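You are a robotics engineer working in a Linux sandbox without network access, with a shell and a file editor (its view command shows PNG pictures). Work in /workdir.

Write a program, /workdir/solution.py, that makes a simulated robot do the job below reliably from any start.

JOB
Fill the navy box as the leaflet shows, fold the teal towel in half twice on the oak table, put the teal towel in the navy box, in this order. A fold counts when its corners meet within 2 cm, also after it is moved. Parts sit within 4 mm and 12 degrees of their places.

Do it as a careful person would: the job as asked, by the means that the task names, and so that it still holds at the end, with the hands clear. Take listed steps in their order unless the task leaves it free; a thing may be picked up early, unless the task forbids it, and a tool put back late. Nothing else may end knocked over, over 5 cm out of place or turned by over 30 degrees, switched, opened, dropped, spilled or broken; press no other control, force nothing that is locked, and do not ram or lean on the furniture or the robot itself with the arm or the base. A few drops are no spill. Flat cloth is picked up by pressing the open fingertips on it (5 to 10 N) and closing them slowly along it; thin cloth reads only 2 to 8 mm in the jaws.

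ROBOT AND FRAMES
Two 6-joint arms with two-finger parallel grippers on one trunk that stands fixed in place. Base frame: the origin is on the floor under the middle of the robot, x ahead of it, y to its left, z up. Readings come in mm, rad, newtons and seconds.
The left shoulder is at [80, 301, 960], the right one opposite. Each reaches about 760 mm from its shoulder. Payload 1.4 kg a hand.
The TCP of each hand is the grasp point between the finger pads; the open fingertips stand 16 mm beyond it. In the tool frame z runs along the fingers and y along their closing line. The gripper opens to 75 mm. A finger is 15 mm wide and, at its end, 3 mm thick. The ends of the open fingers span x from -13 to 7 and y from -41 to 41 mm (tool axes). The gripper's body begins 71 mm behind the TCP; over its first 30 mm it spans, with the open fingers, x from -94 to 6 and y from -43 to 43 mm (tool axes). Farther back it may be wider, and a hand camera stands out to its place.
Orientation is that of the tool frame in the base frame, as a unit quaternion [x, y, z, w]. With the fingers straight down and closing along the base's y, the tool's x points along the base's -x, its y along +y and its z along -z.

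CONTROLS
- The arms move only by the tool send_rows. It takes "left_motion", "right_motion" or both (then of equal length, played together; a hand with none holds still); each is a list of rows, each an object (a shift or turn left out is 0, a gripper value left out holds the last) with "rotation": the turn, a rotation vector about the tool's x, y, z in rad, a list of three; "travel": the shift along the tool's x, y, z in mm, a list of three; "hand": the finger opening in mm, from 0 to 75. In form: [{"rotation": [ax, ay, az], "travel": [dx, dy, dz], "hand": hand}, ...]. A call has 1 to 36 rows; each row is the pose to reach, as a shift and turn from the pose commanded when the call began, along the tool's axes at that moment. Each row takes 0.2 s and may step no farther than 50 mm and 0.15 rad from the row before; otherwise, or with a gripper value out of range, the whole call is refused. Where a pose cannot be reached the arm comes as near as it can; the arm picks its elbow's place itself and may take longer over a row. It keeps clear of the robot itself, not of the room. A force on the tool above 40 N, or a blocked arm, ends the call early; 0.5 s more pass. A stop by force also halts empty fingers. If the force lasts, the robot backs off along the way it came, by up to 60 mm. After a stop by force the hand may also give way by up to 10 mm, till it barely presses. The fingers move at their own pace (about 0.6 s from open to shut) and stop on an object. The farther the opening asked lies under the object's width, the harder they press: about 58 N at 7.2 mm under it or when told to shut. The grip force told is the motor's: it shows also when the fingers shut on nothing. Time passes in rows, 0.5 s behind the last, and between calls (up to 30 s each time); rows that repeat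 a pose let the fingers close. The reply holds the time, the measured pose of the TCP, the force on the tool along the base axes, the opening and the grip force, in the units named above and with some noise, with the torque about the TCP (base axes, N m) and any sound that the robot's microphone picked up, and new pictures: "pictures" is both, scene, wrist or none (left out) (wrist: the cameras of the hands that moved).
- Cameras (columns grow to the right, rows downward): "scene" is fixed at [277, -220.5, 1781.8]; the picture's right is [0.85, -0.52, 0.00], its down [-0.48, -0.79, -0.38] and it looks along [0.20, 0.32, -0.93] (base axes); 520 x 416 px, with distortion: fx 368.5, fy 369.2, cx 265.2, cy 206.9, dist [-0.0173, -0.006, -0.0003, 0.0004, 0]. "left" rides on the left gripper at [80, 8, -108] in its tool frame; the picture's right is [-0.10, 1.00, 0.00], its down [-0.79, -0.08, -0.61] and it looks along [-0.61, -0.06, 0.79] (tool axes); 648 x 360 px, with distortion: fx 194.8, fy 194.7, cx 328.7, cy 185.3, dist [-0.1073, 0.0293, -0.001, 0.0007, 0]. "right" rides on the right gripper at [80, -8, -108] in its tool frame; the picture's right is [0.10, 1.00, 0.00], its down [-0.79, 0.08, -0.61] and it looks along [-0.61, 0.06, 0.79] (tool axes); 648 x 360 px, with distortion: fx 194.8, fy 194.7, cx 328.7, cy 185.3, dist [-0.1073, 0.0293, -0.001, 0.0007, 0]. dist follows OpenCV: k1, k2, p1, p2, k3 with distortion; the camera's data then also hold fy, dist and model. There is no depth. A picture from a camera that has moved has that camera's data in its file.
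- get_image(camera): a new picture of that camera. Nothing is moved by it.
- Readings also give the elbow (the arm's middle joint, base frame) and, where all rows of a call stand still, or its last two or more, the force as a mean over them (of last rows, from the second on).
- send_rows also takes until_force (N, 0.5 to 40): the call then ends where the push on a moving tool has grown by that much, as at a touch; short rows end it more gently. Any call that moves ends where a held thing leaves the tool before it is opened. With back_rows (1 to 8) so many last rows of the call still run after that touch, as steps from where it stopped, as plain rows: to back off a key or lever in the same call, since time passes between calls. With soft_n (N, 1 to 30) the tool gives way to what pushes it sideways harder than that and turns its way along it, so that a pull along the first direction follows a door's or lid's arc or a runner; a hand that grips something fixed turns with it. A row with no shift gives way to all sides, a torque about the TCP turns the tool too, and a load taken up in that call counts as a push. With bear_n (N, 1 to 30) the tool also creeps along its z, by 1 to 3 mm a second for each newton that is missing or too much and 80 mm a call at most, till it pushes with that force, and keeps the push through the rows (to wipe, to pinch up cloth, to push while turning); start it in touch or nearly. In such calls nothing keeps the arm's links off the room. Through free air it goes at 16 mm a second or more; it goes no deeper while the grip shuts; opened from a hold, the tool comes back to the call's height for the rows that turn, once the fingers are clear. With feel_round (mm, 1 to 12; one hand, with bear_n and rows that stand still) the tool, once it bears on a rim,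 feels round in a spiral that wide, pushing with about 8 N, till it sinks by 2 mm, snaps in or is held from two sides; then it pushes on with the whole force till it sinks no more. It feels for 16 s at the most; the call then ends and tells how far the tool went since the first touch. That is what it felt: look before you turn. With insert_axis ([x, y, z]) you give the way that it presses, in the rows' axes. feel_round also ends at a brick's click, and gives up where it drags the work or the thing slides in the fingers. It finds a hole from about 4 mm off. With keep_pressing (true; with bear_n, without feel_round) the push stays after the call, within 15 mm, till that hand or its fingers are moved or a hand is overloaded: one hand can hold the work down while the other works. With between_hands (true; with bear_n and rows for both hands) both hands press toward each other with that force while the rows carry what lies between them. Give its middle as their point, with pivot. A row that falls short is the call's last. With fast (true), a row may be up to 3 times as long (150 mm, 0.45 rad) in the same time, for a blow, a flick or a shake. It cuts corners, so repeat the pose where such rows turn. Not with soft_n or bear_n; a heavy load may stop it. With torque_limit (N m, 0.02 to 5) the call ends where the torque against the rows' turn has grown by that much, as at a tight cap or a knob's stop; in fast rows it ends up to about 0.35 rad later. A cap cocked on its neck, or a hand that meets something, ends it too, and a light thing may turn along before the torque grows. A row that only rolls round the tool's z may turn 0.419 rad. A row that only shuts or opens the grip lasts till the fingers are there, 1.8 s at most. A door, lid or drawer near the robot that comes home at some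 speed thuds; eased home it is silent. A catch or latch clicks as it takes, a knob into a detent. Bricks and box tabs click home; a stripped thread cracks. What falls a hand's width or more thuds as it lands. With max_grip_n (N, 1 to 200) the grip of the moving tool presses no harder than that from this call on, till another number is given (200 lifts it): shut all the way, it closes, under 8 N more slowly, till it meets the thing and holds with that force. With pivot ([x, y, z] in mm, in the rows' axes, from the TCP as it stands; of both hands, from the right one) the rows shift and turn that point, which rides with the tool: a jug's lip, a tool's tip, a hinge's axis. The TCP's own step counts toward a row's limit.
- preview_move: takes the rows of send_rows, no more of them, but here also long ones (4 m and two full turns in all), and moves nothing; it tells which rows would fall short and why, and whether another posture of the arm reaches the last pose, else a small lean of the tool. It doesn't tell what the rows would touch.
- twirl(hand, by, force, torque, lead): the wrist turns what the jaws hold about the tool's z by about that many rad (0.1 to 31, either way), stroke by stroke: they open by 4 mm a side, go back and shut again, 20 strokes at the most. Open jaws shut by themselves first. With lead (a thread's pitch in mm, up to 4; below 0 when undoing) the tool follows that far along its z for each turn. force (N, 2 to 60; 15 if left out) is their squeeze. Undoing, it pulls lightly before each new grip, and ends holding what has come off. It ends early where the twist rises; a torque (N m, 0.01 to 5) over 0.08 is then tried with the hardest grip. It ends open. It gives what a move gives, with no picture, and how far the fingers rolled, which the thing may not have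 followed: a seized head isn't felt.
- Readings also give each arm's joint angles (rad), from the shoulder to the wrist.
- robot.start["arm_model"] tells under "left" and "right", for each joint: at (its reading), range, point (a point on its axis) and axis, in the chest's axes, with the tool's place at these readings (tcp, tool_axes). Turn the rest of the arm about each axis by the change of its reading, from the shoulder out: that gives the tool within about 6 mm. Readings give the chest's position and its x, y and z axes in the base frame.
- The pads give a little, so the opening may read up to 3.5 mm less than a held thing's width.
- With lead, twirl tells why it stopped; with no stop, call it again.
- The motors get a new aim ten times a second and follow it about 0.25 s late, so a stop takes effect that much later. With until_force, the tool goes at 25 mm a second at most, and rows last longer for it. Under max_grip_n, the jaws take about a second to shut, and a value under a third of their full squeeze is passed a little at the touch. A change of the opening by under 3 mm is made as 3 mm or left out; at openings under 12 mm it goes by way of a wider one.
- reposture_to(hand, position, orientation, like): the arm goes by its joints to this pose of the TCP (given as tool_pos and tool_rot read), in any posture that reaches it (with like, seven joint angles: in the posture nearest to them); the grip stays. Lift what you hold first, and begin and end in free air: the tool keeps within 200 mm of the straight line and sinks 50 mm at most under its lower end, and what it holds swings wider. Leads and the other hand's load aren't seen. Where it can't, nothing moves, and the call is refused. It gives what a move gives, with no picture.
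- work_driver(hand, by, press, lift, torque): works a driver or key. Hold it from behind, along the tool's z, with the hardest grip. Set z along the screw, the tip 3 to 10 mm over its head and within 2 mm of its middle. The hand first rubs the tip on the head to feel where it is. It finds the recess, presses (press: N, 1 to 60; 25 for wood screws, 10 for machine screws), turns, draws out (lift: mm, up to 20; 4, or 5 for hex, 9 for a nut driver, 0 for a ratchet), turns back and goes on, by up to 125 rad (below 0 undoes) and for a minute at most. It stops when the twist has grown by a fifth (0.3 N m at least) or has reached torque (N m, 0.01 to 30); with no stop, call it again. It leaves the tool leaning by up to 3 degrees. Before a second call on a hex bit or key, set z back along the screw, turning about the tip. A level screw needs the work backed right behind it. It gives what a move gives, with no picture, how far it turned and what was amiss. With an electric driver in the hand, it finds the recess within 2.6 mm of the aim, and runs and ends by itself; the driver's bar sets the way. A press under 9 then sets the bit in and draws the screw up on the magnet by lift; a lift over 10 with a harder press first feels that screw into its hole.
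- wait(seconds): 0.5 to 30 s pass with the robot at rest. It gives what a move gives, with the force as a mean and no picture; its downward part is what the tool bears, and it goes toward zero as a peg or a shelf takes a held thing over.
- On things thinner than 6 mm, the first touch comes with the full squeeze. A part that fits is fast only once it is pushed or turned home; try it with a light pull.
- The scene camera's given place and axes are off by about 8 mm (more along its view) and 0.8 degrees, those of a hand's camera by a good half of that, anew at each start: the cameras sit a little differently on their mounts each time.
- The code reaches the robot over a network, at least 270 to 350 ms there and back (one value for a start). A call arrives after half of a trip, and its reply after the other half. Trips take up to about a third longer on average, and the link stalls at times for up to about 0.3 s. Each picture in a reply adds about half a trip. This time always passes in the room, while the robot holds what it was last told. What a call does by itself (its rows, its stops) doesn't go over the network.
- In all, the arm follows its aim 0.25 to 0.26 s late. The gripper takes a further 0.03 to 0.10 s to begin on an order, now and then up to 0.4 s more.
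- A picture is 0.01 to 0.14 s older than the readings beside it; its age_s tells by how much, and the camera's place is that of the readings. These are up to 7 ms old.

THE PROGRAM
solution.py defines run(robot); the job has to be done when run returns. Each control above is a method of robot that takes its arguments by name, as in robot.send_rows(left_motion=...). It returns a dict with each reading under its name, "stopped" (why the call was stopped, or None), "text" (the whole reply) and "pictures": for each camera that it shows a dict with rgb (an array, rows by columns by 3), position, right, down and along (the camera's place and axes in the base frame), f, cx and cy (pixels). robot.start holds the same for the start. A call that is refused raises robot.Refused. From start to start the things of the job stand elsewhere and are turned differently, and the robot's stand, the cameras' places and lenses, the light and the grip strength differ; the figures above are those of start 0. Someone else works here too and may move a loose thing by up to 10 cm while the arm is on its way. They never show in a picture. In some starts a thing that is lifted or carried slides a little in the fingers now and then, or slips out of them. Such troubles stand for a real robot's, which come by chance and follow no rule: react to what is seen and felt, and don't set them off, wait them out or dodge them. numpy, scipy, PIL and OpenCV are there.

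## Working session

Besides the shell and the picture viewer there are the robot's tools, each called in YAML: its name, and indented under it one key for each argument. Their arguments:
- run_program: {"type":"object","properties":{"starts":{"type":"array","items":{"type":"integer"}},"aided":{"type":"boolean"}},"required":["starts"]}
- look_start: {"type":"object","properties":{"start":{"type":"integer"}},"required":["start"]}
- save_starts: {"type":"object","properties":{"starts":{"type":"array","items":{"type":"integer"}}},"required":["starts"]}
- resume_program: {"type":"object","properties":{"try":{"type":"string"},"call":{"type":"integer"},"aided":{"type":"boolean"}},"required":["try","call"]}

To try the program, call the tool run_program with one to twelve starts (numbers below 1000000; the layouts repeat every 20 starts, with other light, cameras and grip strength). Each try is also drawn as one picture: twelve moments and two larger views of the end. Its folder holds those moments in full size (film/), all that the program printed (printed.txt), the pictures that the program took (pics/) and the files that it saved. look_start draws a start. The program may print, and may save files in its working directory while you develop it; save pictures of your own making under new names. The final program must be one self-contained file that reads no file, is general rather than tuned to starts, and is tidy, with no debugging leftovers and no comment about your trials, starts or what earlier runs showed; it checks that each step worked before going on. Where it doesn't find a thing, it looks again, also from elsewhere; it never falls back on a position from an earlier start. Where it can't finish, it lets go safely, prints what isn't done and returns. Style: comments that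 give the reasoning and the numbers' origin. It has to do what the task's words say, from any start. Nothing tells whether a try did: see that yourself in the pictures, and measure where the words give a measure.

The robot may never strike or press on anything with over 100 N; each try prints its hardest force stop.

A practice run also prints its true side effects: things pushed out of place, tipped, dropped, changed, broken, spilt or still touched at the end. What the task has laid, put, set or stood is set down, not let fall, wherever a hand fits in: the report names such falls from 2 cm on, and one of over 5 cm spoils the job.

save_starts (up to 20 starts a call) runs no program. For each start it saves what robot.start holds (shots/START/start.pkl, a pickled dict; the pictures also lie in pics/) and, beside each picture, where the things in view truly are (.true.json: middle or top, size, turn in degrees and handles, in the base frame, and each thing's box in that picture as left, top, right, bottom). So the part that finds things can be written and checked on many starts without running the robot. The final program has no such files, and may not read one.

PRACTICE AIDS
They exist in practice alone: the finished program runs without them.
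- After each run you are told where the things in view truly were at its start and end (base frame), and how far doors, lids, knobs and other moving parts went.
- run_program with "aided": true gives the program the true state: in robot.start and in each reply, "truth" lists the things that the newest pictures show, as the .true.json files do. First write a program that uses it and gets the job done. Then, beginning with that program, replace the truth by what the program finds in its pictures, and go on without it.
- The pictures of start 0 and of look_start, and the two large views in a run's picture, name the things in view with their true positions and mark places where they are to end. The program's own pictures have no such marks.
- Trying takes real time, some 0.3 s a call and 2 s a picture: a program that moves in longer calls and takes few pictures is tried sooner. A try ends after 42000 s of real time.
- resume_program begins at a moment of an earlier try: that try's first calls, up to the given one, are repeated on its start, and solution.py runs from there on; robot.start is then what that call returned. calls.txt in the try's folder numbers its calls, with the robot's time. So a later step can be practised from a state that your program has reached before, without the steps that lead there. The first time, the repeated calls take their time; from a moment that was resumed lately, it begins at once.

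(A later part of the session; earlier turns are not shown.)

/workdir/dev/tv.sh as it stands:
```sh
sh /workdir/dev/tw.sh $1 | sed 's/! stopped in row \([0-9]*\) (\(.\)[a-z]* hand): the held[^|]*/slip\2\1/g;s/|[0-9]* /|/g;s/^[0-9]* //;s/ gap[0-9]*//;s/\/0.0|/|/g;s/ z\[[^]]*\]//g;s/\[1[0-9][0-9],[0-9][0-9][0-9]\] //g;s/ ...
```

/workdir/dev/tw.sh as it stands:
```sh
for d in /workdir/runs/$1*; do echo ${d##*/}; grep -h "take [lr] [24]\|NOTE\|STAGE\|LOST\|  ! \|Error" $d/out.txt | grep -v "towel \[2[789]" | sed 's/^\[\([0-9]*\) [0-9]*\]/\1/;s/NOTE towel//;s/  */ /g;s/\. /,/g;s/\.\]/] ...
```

run_program:
  starts: [237,201,140,42,257,240,241,242]
  aided: true

```text
start 237: the program ran to its end; ended at 349 s after 180 calls; force stops 0; side effects: none; picture: runs/091_start237/film.png
truly, at the start (base frame, mm): white gift ball middle [366.0, 292.0, 761.0], turned -100.0 degrees; yellow gift ball middle [589.0, 487.0, 761.0], turned 61.0 degrees; pink gift ball middle [456.0, 527.0, 761.0], turned -142.0 degrees; orange golf tee middle [443.0, 314.0, 781.0], turned -85.0 degrees; orange golf tee middle [478.0, 318.0, 781.0], turned -85.0 degrees; orange golf tee middle [514.0, 321.0, 781.0], turned -85.0 degrees; orange golf tee middle [550.0, 324.0, 781.0], turned -85.0 degrees; silver pitch repairer middle [597.0, 327.0, 782.0], turned -85.0 degrees; red ball marker middle [647.0, 331.0, 766.0], turned -85.0 degrees; teal towel middle [576.0, 66.0, 743.0], its own corners [[437.0, 267.0, 743.0], [428.0, -114.0, 743.0], [706.0, -130.0, 743.0], [715.0, 251.0, 745.0]], 100% lying open; oak table top [690.0, 50.0, 740.0], turned -90.0 degrees; navy box top [611.0, -285.0, 746.0], turned -90.0 degrees; navy box middle [550.0, -285.0, 757.0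], turned -90.0 degrees; wooden stock block middle [545.0, 360.0, 751.0], turned -85.0 degrees
truly, at the end (base frame, mm): white gift ball middle [369.0, 308.0, 761.0], turned 52.0 degrees; yellow gift ball middle [631.0, 482.0, 773.0], turned 3.0 degrees; pink gift ball middle [472.0, 466.0, 773.0], turned -110.0 degrees; orange golf tee middle [445.0, 391.0, 781.0], turned -83.0 degrees; orange golf tee middle [481.0, 395.0, 781.0], turned -79.0 degrees; orange golf tee middle [517.0, 399.0, 781.0], turned -84.0 degrees; orange golf tee middle [553.0, 405.0, 781.0], turned -82.0 degrees; silver pitch repairer middle [604.0, 408.0, 782.0], turned -84.0 degrees; red ball marker middle [652.0, 414.0, 766.0], turned -85.0 degrees; teal towel middle [625.0, -295.0, 758.0], its own corners [[566.0, -205.0, 755.0], [559.0, -207.0, 769.0], [547.0, -218.0, 767.0], [560.0, -205.0, 749.0]], 28% lying open; oak table top [690.0, 50.0, 740.0], turned -90.0 degrees; navy box top [611.0, -285.0, 746.0], turned -90.0 degrees; navy box middle [550.0, -285.0, 757.0], turned -90.0 degrees; wooden stock block middle [550.0, 441.0, 751.0], turned -84.0 degrees

start 201: the program ran to its end; ended at 459 s after 230 calls; force stops 0; side effects: none; picture: runs/091_start201/film.png
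truly, at the start (base frame, mm): white gift ball middle [305.0, 432.0, 761.0], turned 110.0 degrees; yellow gift ball middle [629.0, 479.0, 761.0], turned 8.0 degrees; pink gift ball middle [480.0, 465.0, 773.0], turned -180.0 degrees; orange golf tee middle [369.0, 395.0, 781.0], turned -90.0 degrees; orange golf tee middle [404.0, 396.0, 781.0], turned -90.0 degrees; orange golf tee middle [440.0, 396.0, 781.0], turned -90.0 degrees; orange golf tee middle [476.0, 396.0, 781.0], turned -90.0 degrees; silver pitch repairer middle [524.0, 395.0, 782.0], turned -90.0 degrees; red ball marker middle [574.0, 395.0, 766.0], turned -90.0 degrees; teal towel middle [525.0, 139.0, 743.0], its own corners [[379.0, 335.0, 743.0], [383.0, -45.0, 743.0], [662.0, -53.0, 743.0], [658.0, 328.0, 745.0]], 100% lying open; oak table top [640.0, 100.0, 740.0], turned -90.0 degrees; navy box top [561.0, -235.0, 746.0], turned -90.0 degrees; navy box middle [500.0, -235.0, 757.0], turned -90.0 degrees; wooden stock block middle [475.0, 432.0, 751.0], turned -90.0 degrees
truly, at the end (base frame, mm): white gift ball middle [305.0, 432.0, 761.0], turned 110.0 degrees; yellow gift ball middle [573.0, 522.0, 773.0], turned 78.0 degrees; pink gift ball middle [414.0, 525.0, 773.0], turned 170.0 degrees; orange golf tee middle [382.0, 457.0, 781.0], turned -90.0 degrees; orange golf tee middle [417.0, 457.0, 781.0], turned -91.0 degrees; orange golf tee middle [453.0, 456.0, 781.0], turned -90.0 degrees; orange golf tee middle [489.0, 455.0, 781.0], turned -91.0 degrees; silver pitch repairer middle [536.0, 452.0, 782.0], turned -91.0 degrees; red ball marker middle [588.0, 450.0, 766.0], turned -91.0 degrees; teal towel middle [565.0, -247.0, 759.0], its own corners [[487.0, -168.0,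 754.0], [500.0, -153.0, 767.0], [503.0, -160.0, 772.0], [490.0, -170.0, 749.0]], 27% lying open; oak table top [640.0, 100.0, 740.0], turned -90.0 degrees; navy box top [561.0, -235.0, 746.0], turned -90.0 degrees; navy box middle [500.0, -235.0, 757.0], turned -90.0 degrees; wooden stock block middle [488.0, 491.0, 751.0], turned -91.0 degrees

start 140: the program ran to its end; ended at 353 s after 178 calls; force stops 0; side effects: none; picture: runs/091_start140/film.png
truly, at the start (base frame, mm): white gift ball middle [735.0, 386.0, 761.0], turned 12.0 degrees; yellow gift ball middle [394.0, 487.0, 761.0], turned -163.0 degrees; pink gift ball middle [488.0, 522.0, 761.0], turned -95.0 degrees; orange golf tee middle [384.0, 335.0, 781.0], turned -91.0 degrees; orange golf tee middle [419.0, 336.0, 781.0], turned -91.0 degrees; orange golf tee middle [455.0, 336.0, 781.0], turned -91.0 degrees; orange golf tee middle [491.0, 335.0, 781.0], turned -91.0 degrees; silver pitch repairer middle [539.0, 334.0, 782.0], turned -91.0 degrees; red ball marker middle [589.0, 333.0, 766.0], turned -91.0 degrees; teal towel middle [502.0, 53.0, 743.0], its own corners [[360.0, 252.0, 743.0], [357.0, -128.0, 743.0], [635.0, -141.0, 743.0], [638.0, 240.0, 745.0]], 100% lying open; oak table top [690.0, 50.0, 740.0], turned -90.0 degrees; navy box top [611.0, -285.0, 746.0], turned -90.0 degrees; wooden stock block middle [490.0, 372.0, 751.0], turned -91.0 degrees; navy box middle [550.0, -285.0, 757.0], turned -90.0 degrees
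truly, at the end (base frame, mm): white gift ball middle [735.0, 386.0, 761.0], turned 12.0 degrees; yellow gift ball middle [578.0, 469.0, 773.0], turned -149.0 degrees; pink gift ball middle [418.0, 473.0, 773.0], turned -77.0 degrees; orange golf tee middle [386.0, 405.0, 781.0], turned -92.0 degrees; orange golf tee middle [422.0, 404.0, 781.0], turned -91.0 degrees; orange golf tee middle [459.0, 403.0, 781.0], turned -91.0 degrees; orange golf tee middle [494.0, 400.0, 781.0], turned -91.0 degrees; silver pitch repairer middle [539.0, 400.0, 782.0], turned -91.0 degrees; red ball marker middle [592.0, 397.0, 766.0], turned -92.0 degrees; teal towel middle [621.0, -296.0, 758.0], its own corners [[571.0, -197.0, 754.0], [553.0, -208.0, 767.0], [553.0, -212.0, 771.0], [566.0, -202.0, 749.0]], 28% lying open; oak table top [690.0, 50.0, 740.0], turned -90.0 degrees; navy box top [611.0, -285.0, 746.0], turned -90.0 degrees; navy box middle [550.0, -285.0, 757.0], turned -90.0 degrees; wooden stock block middle [493.0, 438.0, 751.0], turned -91.0 degrees

start 42: the program ran to its end; ended at 364 s after 179 calls; force stops 0; side effects: none; picture: runs/091_start42/film.png
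truly, at the start (base frame, mm): white gift ball middle [267.0, 434.0, 761.0], turned -61.0 degrees; yellow gift ball middle [591.0, 507.0, 761.0], turned -176.0 degrees; pink gift ball middle [339.0, 548.0, 761.0], turned 150.0 degrees; orange golf tee middle [350.0, 321.0, 781.0], turned -92.0 degrees; orange golf tee middle [386.0, 322.0, 781.0], turned -92.0 degrees; orange golf tee middle [422.0, 320.0, 781.0], turned -92.0 degrees; orange golf tee middle [458.0, 319.0, 781.0], turned -92.0 degrees; silver pitch repairer middle [506.0, 317.0, 782.0], turned -92.0 degrees; red ball marker middle [556.0, 315.0, 766.0], turned -92.0 degrees; teal towel middle [381.0, 89.0, 743.0], its own corners [[245.0, 292.0, 743.0], [230.0, -88.0, 743.0], [508.0, -109.0, 743.0], [523.0, 271.0, 745.0]], 100% lying open; oak table top [540.0, 50.0, 740.0], turned -90.0 degrees; navy box top [461.0, -285.0, 746.0], turned -90.0 degrees; navy box middle [400.0, -285.0, 757.0], turned -90.0 degrees; wooden stock block middle [458.0, 356.0, 751.0], turned -92.0 degrees
truly, at the end (base frame, mm): white gift ball middle [267.0, 434.0, 761.0], turned -61.0 degrees; yellow gift ball middle [545.0, 494.0, 773.0], turned -122.0 degrees; pink gift ball middle [385.0, 501.0, 773.0], turned 152.0 degrees; orange golf tee middle [352.0, 434.0, 781.0], turned -93.0 degrees; orange golf tee middle [388.0, 433.0, 781.0], turned -93.0 degrees; orange golf tee middle [423.0, 431.0, 781.0], turned -93.0 degrees; orange golf tee middle [460.0, 426.0, 781.0], turned -93.0 degrees; silver pitch repairer middle [505.0, 426.0, 782.0], turned -93.0 degrees; red ball marker middle [558.0, 424.0, 766.0], turned -93.0 degrees; teal towel middle [461.0, -294.0, 759.0], its own corners [[386.0, -211.0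, 754.0], [380.0, -220.0, 764.0], [377.0, -219.0, 770.0], [385.0, -218.0, 749.0]], 27% lying open; oak table top [540.0, 50.0, 740.0], turned -90.0 degrees; navy box top [461.0, -285.0, 746.0], turned -90.0 degrees; navy box middle [400.0, -285.0, 757.0], turned -90.0 degrees; wooden stock block middle [459.0, 465.0, 751.0], turned -93.0 degrees

start 257: the program ran to its end; ended at 422 s after 203 calls; force stops 0; side effects: none; picture: runs/091_start257/film.png
truly, at the start (base frame, mm): white gift ball middle [366.0, 292.0, 761.0], turned -100.0 degrees; yellow gift ball middle [589.0, 487.0, 761.0], turned 61.0 degrees; pink gift ball middle [456.0, 527.0, 761.0], turned -142.0 degrees; orange golf tee middle [443.0, 314.0, 781.0], turned -85.0 degrees; orange golf tee middle [478.0, 318.0, 781.0], turned -85.0 degrees; orange golf tee middle [514.0, 321.0, 781.0], turned -85.0 degrees; orange golf tee middle [550.0, 324.0, 781.0], turned -85.0 degrees; silver pitch repairer middle [597.0, 327.0, 782.0], turned -85.0 degrees; red ball marker middle [647.0, 331.0, 766.0], turned -85.0 degrees; teal towel middle [576.0, 66.0, 743.0], its own corners [[437.0, 267.0, 743.0], [428.0, -114.0, 743.0], [706.0, -130.0, 743.0], [715.0, 251.0, 745.0]], 100% lying open; oak table top [690.0, 50.0, 740.0], turned -90.0 degrees; navy box top [611.0, -285.0, 746.0], turned -90.0 degrees; navy box middle [550.0, -285.0, 757.0], turned -90.0 degrees; wooden stock block middle [545.0, 360.0, 751.0], turned -85.0 degrees
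truly, at the end (base frame, mm): white gift ball middle [366.0, 292.0, 761.0], turned -100.0 degrees; yellow gift ball middle [629.0, 481.0, 773.0], turned 2.0 degrees; pink gift ball middle [469.0, 470.0, 773.0], turned -110.0 degrees; orange golf tee middle [444.0, 396.0, 781.0], turned -85.0 degrees; orange golf tee middle [480.0, 398.0, 781.0], turned -86.0 degrees; orange golf tee middle [516.0, 401.0, 781.0], turned -88.0 degrees; orange golf tee middle [552.0, 404.0, 781.0], turned -87.0 degrees; silver pitch repairer middle [595.0, 409.0, 782.0], turned -86.0 degrees; red ball marker middle [648.0, 411.0, 766.0], turned -86.0 degrees; teal towel middle [612.0, -298.0, 758.0], its own corners [[539.0, -209.0, 755.0], [541.0, -213.0, 772.0], [538.0, -223.0, 772.0], [541.0, -218.0, 749.0]], 27% lying open; oak table top [690.0, 50.0, 740.0], turned -90.0 degrees; navy box top [611.0, -285.0, 746.0], turned -90.0 degrees; navy box middle [550.0, -285.0, 757.0], turned -90.0 degrees; wooden stock block middle [547.0, 443.0, 751.0], turned -86.0 degrees

start 240: the program ran to its end; ended at 362 s after 184 calls; force stops 0; side effects: none; picture: runs/091_start240/film.png
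truly, at the start (base frame, mm): white gift ball middle [735.0, 385.0, 761.0], turned 12.0 degrees; yellow gift ball middle [394.0, 487.0, 761.0], turned -163.0 degrees; pink gift ball middle [489.0, 522.0, 761.0], turned -95.0 degrees; orange golf tee middle [384.0, 335.0, 781.0], turned -91.0 degrees; orange golf tee middle [419.0, 336.0, 781.0], turned -91.0 degrees; orange golf tee middle [455.0, 335.0, 781.0], turned -91.0 degrees; orange golf tee middle [491.0, 335.0, 781.0], turned -91.0 degrees; silver pitch repairer middle [539.0, 333.0, 782.0], turned -91.0 degrees; red ball marker middle [589.0, 333.0, 766.0], turned -91.0 degrees; teal towel middle [502.0, 53.0, 743.0], its own corners [[360.0, 252.0, 743.0], [357.0, -129.0, 743.0], [635.0, -141.0, 743.0], [638.0, 240.0, 745.0]], 100% lying open; oak table top [690.0, 50.0, 740.0], turned -90.0 degrees; navy box top [611.0, -285.0, 746.0], turned -90.0 degrees; wooden stock block middle [491.0, 372.0, 751.0], turned -91.0 degrees; navy box middle [550.0, -285.0, 757.0], turned -90.0 degrees
truly, at the end (base frame, mm): white gift ball middle [735.0, 385.0, 761.0], turned 12.0 degrees; yellow gift ball middle [575.0, 465.0, 773.0], turned -152.0 degrees; pink gift ball middle [415.0, 480.0, 773.0], turned -80.0 degrees; orange golf tee middle [379.0, 412.0, 781.0], turned -91.0 degrees; orange golf tee middle [414.0, 408.0, 781.0], turned -95.0 degrees; orange golf tee middle [451.0, 407.0, 781.0], turned -96.0 degrees; orange golf tee middle [486.0, 405.0, 781.0], turned -95.0 degrees; silver pitch repairer middle [530.0, 399.0, 782.0], turned -95.0 degrees; red ball marker middle [584.0, 393.0, 766.0], turned -96.0 degrees; teal towel middle [617.0, -297.0, 759.0], its own corners [[558.0, -200.0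, 755.0], [552.0, -203.0, 762.0], [553.0, -209.0, 772.0], [555.0, -210.0, 749.0]], 27% lying open; oak table top [690.0, 50.0, 740.0], turned -90.0 degrees; navy box top [611.0, -285.0, 746.0], turned -90.0 degrees; navy box middle [550.0, -285.0, 757.0], turned -90.0 degrees; wooden stock block middle [487.0, 441.0, 751.0], turned -95.0 degrees

start 241: the program ran to its end; ended at 361 s after 192 calls; force stops 0; side effects: none; picture: runs/091_start241/film.png
truly, at the start (base frame, mm): white gift ball middle [305.0, 432.0, 761.0], turned 110.0 degrees; yellow gift ball middle [629.0, 479.0, 761.0], turned 8.0 degrees; pink gift ball middle [480.0, 465.0, 773.0], turned -180.0 degrees; orange golf tee middle [369.0, 395.0, 781.0], turned -90.0 degrees; orange golf tee middle [404.0, 396.0, 781.0], turned -90.0 degrees; orange golf tee middle [440.0, 396.0, 781.0], turned -90.0 degrees; orange golf tee middle [476.0, 396.0, 781.0], turned -90.0 degrees; silver pitch repairer middle [524.0, 395.0, 782.0], turned -90.0 degrees; red ball marker middle [574.0, 395.0, 766.0], turned -90.0 degrees; teal towel middle [525.0, 139.0, 743.0], its own corners [[379.0, 335.0, 743.0], [383.0, -45.0, 743.0], [662.0, -53.0, 743.0], [658.0, 328.0, 745.0]], 100% lying open; oak table top [640.0, 100.0, 740.0], turned -90.0 degrees; navy box top [561.0, -235.0, 746.0], turned -90.0 degrees; navy box middle [500.0, -235.0, 757.0], turned -90.0 degrees; wooden stock block middle [475.0, 432.0, 751.0], turned -90.0 degrees
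truly, at the end (base frame, mm): white gift ball middle [305.0, 432.0, 761.0], turned 110.0 degrees; yellow gift ball middle [574.0, 520.0, 773.0], turned 76.0 degrees; pink gift ball middle [414.0, 524.0, 773.0], turned 149.0 degrees; orange golf tee middle [382.0, 457.0, 781.0], turned -88.0 degrees; orange golf tee middle [417.0, 456.0, 781.0], turned -92.0 degrees; orange golf tee middle [453.0, 455.0, 781.0], turned -92.0 degrees; orange golf tee middle [489.0, 454.0, 781.0], turned -92.0 degrees; silver pitch repairer middle [536.0, 451.0, 782.0], turned -92.0 degrees; red ball marker middle [588.0, 448.0, 766.0], turned -92.0 degrees; teal towel middle [570.0, -239.0, 759.0], its own corners [[503.0, -146.0, 755.0], [509.0, -146.0, 762.0], [504.0, -158.0, 769.0], [504.0, -149.0, 749.0]], 26% lying open; oak table top [640.0, 100.0, 740.0], turned -90.0 degrees; navy box top [561.0, -235.0, 746.0], turned -90.0 degrees; navy box middle [500.0, -235.0, 757.0], turned -90.0 degrees; wooden stock block middle [488.0, 489.0, 751.0], turned -92.0 degrees

start 242: the program ran to its end; ended at 343 s after 168 calls; force stops 0; side effects: none; picture: runs/091_start242/film.png
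truly, at the start (base frame, mm): white gift ball middle [267.0, 434.0, 761.0], turned -61.0 degrees; yellow gift ball middle [591.0, 507.0, 761.0], turned -176.0 degrees; pink gift ball middle [339.0, 548.0, 761.0], turned 150.0 degrees; orange golf tee middle [350.0, 321.0, 781.0], turned -92.0 degrees; orange golf tee middle [386.0, 322.0, 781.0], turned -92.0 degrees; orange golf tee middle [422.0, 320.0, 781.0], turned -92.0 degrees; orange golf tee middle [458.0, 319.0, 781.0], turned -92.0 degrees; silver pitch repairer middle [506.0, 317.0, 782.0], turned -92.0 degrees; red ball marker middle [556.0, 315.0, 766.0], turned -92.0 degrees; teal towel middle [381.0, 89.0, 743.0], its own corners [[245.0, 292.0, 743.0], [230.0, -88.0, 743.0], [508.0, -109.0, 743.0], [523.0, 271.0, 745.0]], 100% lying open; oak table top [540.0, 50.0, 740.0], turned -90.0 degrees; navy box top [461.0, -285.0, 746.0], turned -90.0 degrees; wooden stock block middle [458.0, 356.0, 751.0], turned -92.0 degrees; navy box middle [400.0, -285.0, 757.0], turned -90.0 degrees
truly, at the end (base frame, mm): white gift ball middle [267.0, 434.0, 761.0], turned -61.0 degrees; yellow gift ball middle [390.0, 489.0, 773.0], turned -154.0 degrees; pink gift ball middle [338.0, 562.0, 761.0], turned 174.0 degrees; orange golf tee middle [351.0, 423.0, 781.0], turned -95.0 degrees; orange golf tee middle [389.0, 421.0, 781.0], turned -100.0 degrees; orange golf tee middle [424.0, 415.0, 781.0], turned -93.0 degrees; orange golf tee middle [459.0, 413.0, 781.0], turned -95.0 degrees; silver pitch repairer middle [507.0, 410.0, 782.0], turned -94.0 degrees; red ball marker middle [559.0, 405.0, 766.0], turned -94.0 degrees; teal towel middle [456.0, -300.0, 759.0], its own corners [[384.0, -211.0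, 753.0], [381.0, -224.0, 764.0], [376.0, -222.0, 771.0], [382.0, -221.0, 749.0]], 28% lying open; oak table top [540.0, 50.0, 740.0], turned -90.0 degrees; navy box top [461.0, -285.0, 746.0], turned -90.0 degrees; navy box middle [400.0, -285.0, 757.0], turned -90.0 degrees; wooden stock block middle [462.0, 451.0, 751.0], turned -94.0 degrees
```

```bash
cd /workdir && sh dev/tv.sh 091 | sed 's/LOST|NOTE/=>/g;s/l 2 \[[0-9,]*\] \[[0-9,]*\] op//g'
```

```text
091_140	L[ 6,11] R[-5,15]| 5.5 0.65|=> [-2,13,6] 371| 5.5 0.60|=> [-2,12,6] 373| 7.4 0.65|[5,10][-7,-3][-4,-8] ** 20|r 4 [70,42] [77,48] op 7.9 0.30|[5,5][-13,-6][-13,-10] ** 23|
091_201	L[2,2] R[-4,18]| 6.6 0.25|=> [-9,14,7] 374| 3.8 0.30|=> [-9,8,6] 369| 6.1 0.35|=> [-8,7,6] 372| 5.6 0.40|=> [-9,7,5] 374| 5.8 0.45|=> [-9,7,5] 374| 6.2 0.50|=> [-8,7,4] 375| 5.8 0.60|[0,6][15,18][21,11] ** 24|r 4 [69,42] [74,51] op 8.8 0.25|[-3,2][10,17][13,10] ** 20|
091_237	L[12,2] R[5,7]| 9.4 0.45|=> [5,6,6] 375| 9.4 0.50|=> [3,5,6] 372|slipl12| 7.3 0.50|[10,2][3,-3][-4,-16] ** 23|r 4 [71,44] [78,50] op 8.7 0.30|[6,0][-1,-2][-13,-13] ** 23|
091_240	L[ 5,16] R[-4,19]| 6.8 0.65|=> [-3,12,7] 369|slipl12| 6.5 0.65|=> [-1,11,7] 371| 6.8 0.65|[3,14][2,14][3,10] ** 14|r 4 [69,42] [71,44] op 9.1 0.35|[3,10][-3,7][-2,1] ** 10|
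091_241	L[ 3,-4] R[-6,15]| 4.4 0.30|=> [-9,5,3] 368| 7.9 0.30|=> [-5,7,5] 372| 7.1 0.35|=> [-4,5,5] 375| 7.2 0.40|[0,3][7,1][7,-9] ** 14|r 4 [67,44] [73,46] op 8.5 0.35|[-1,3][5,3][0,-9] ** 13|
091_242	L[ 5,10] R[ 1,16]| 7.2 0.20|=> [0,15,6] 379| 6.5 0.30|=> [-1,13,7] 375|slipl12| 7.7 0.35|[5,12][5,1][-1,-1] ** 14|r 4 [67,40] [75,50] op 9.4 0.20|[2,10][-1,-3][-6,-1] ** 14|
091_257	L[ 3,12] R[-5,15]| 5.6 0.60|=> [-7,13,5] 374| 6.4 0.65|=> [-8,12,6] 372| 6.0 0.55/-0.2|=> [-6,12,5] 371|slipl12| 6.0 0.55/-0.2|=> [-3,11,6] 368|slipl12| 6.4 0.55/-0.2|[3,11][10,6][9,1] ** 12|r 4 [68,41] [82,53] op 8.4 0.30|[-2,9][0,5][-3,-5] ** 14|
091_42	L[ 6,12] R[ 4,16]| 7.3 0.20|=> [-2,14,6] 376| 6.4 0.20|=> [-2,14,6] 376| 7.0 0.25|[6,12][3,4][1,2] ** 13|r 4 [68,41] [74,50] op 8.7 0.20|[1,7][-5,-2][-8,-1] ** 12|
```

```bash
cd /workdir && ls && ls src dev && cat dev/build.py && wc -l src/*
```

```text
dev
exp
final_086.py
pics
runs
shots
solution.py
src
src_071
src_085
src_086
src_flip
src_ridge
start0
view
dev:
b.sh
base0.py
bedlean.py
bend.py
bend2.py
bend3.py
blkposes.pkl
build.py
calls.py
cam0.py
col.py
drag.py
ed.py
fit0.py
fit1.py
fit2.py
flip.py
flip2.py
fr.py
g.sh
held.py
ideal.py
kin0.py
lag.py
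land.py
leaf.py
lib.py
mid.py
mid2.py
mid3.py
mont.py
mp.py
o.sh
pics.py
pinch2.py
pool.py
rep.py
show.py
stack.py
stiff.py
summ.py
t.sh
t_ball.py
t_dry.py
t_find.py
t_plan.py
t_survey.py
t_towel.py
tips0.py
tips1.py
tv.sh
tw.sh
two.py
wrap.py
x.py

src:
00_head.py
10_geometry.py
20_view.py
25_things.py
30_survey.py
35_find.py
40_rig.py
50_bench.py
60_balls.py
65_parts.py
70_block.py
75_cloth.py
80_towel.py
90_run.py
"""python3 dev/build.py [final | exp files...]"""
import glob,sys
s=''.join(open(f).read() for f in sorted(glob.glob('/workdir/src/*.py')))
if sys.argv[1:]!=['final']:
    for f in sys.argv[1:]: s+='\n\n'+open(f).read()
    s+=open('/workdir/dev/wrap.py').read()
compile(s,'solution.py','exec')
open('/workdir/solution.py','w').write(s);print(len(s.split('\n')),'lines')
    14 src/00_head.py
   160 src/10_geometry.py
   255 src/20_view.py
    79 src/25_things.py
   203 src/30_survey.py
   128 src/35_find.py
   254 src/40_rig.py
   237 src/50_bench.py
   138 src/60_balls.py
   272 src/65_parts.py
   168 src/70_block.py
   214 src/75_cloth.py
   266 src/80_towel.py
    34 src/90_run.py
  2422 total
```

```bash
cd /workdir && diff -r src src_086
```

```text
diff -r src/80_towel.py src_086/80_towel.py
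16,19c16,18
<     # Where the second fold aims, from the corner that shows. Lifting the stack into the box will
<     # shift the flap 10 mm toward the robot; a good half of that is allowed for, so that the corners
<     # meet both before and after. And the pinch has used up 7 mm of the flap's length.
<     FLAP_LEAD = np.array([6.5, 7.0, 0.0])
---
>     # Where the second fold aims, from the corner that shows: the pinch has used up 7 mm of the
>     # flap, and lifting the stack into the box will shift the flap 8 mm toward the robot.
>     FLAP_LEAD = np.array([8.5, 7.5, 0.0])
167,169c166,167
<         carry(last + way(foot @ Pose([3, middle + self.SHEAR, 0]), (12, 50), (0, 20), (0, 14)), 8)
<         # Each pinch leaves an arch that holds 12 mm of cloth. The inner fingers stroke it out,
<         # and the flattened corners come the last 3 mm toward the robot.
---
>         carry(last + way(foot @ Pose([0, middle + self.SHEAR, 0]), (12, 50), (0, 20), (0, 14)), 8)
>         # Each pinch leaves an arch that holds 12 mm of cloth; the inner fingers stroke it out.
189,191c187,188
<         # It halts past the top to sight the corner that it is to meet. The hand keeps its lean
<         # throughout, for a change of lean would twist the flap and pucker its far edge.
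<         end = goal(self.frame @ left)
---
>         # It halts past the top, with the hand nearly upright, to sight the corner that it is to meet.
>         end, upright = goal(self.frame @ left), Pose(R=about_y(max(pinch.lean - 0.2, 0)))
193c190
<                arc(95, -0.1), arc(115, -0.2), arc(130, -0.3)]
---
>                arc(95, -0.1), arc(115, -0.2), arc(130, -0.3) @ upright]
```

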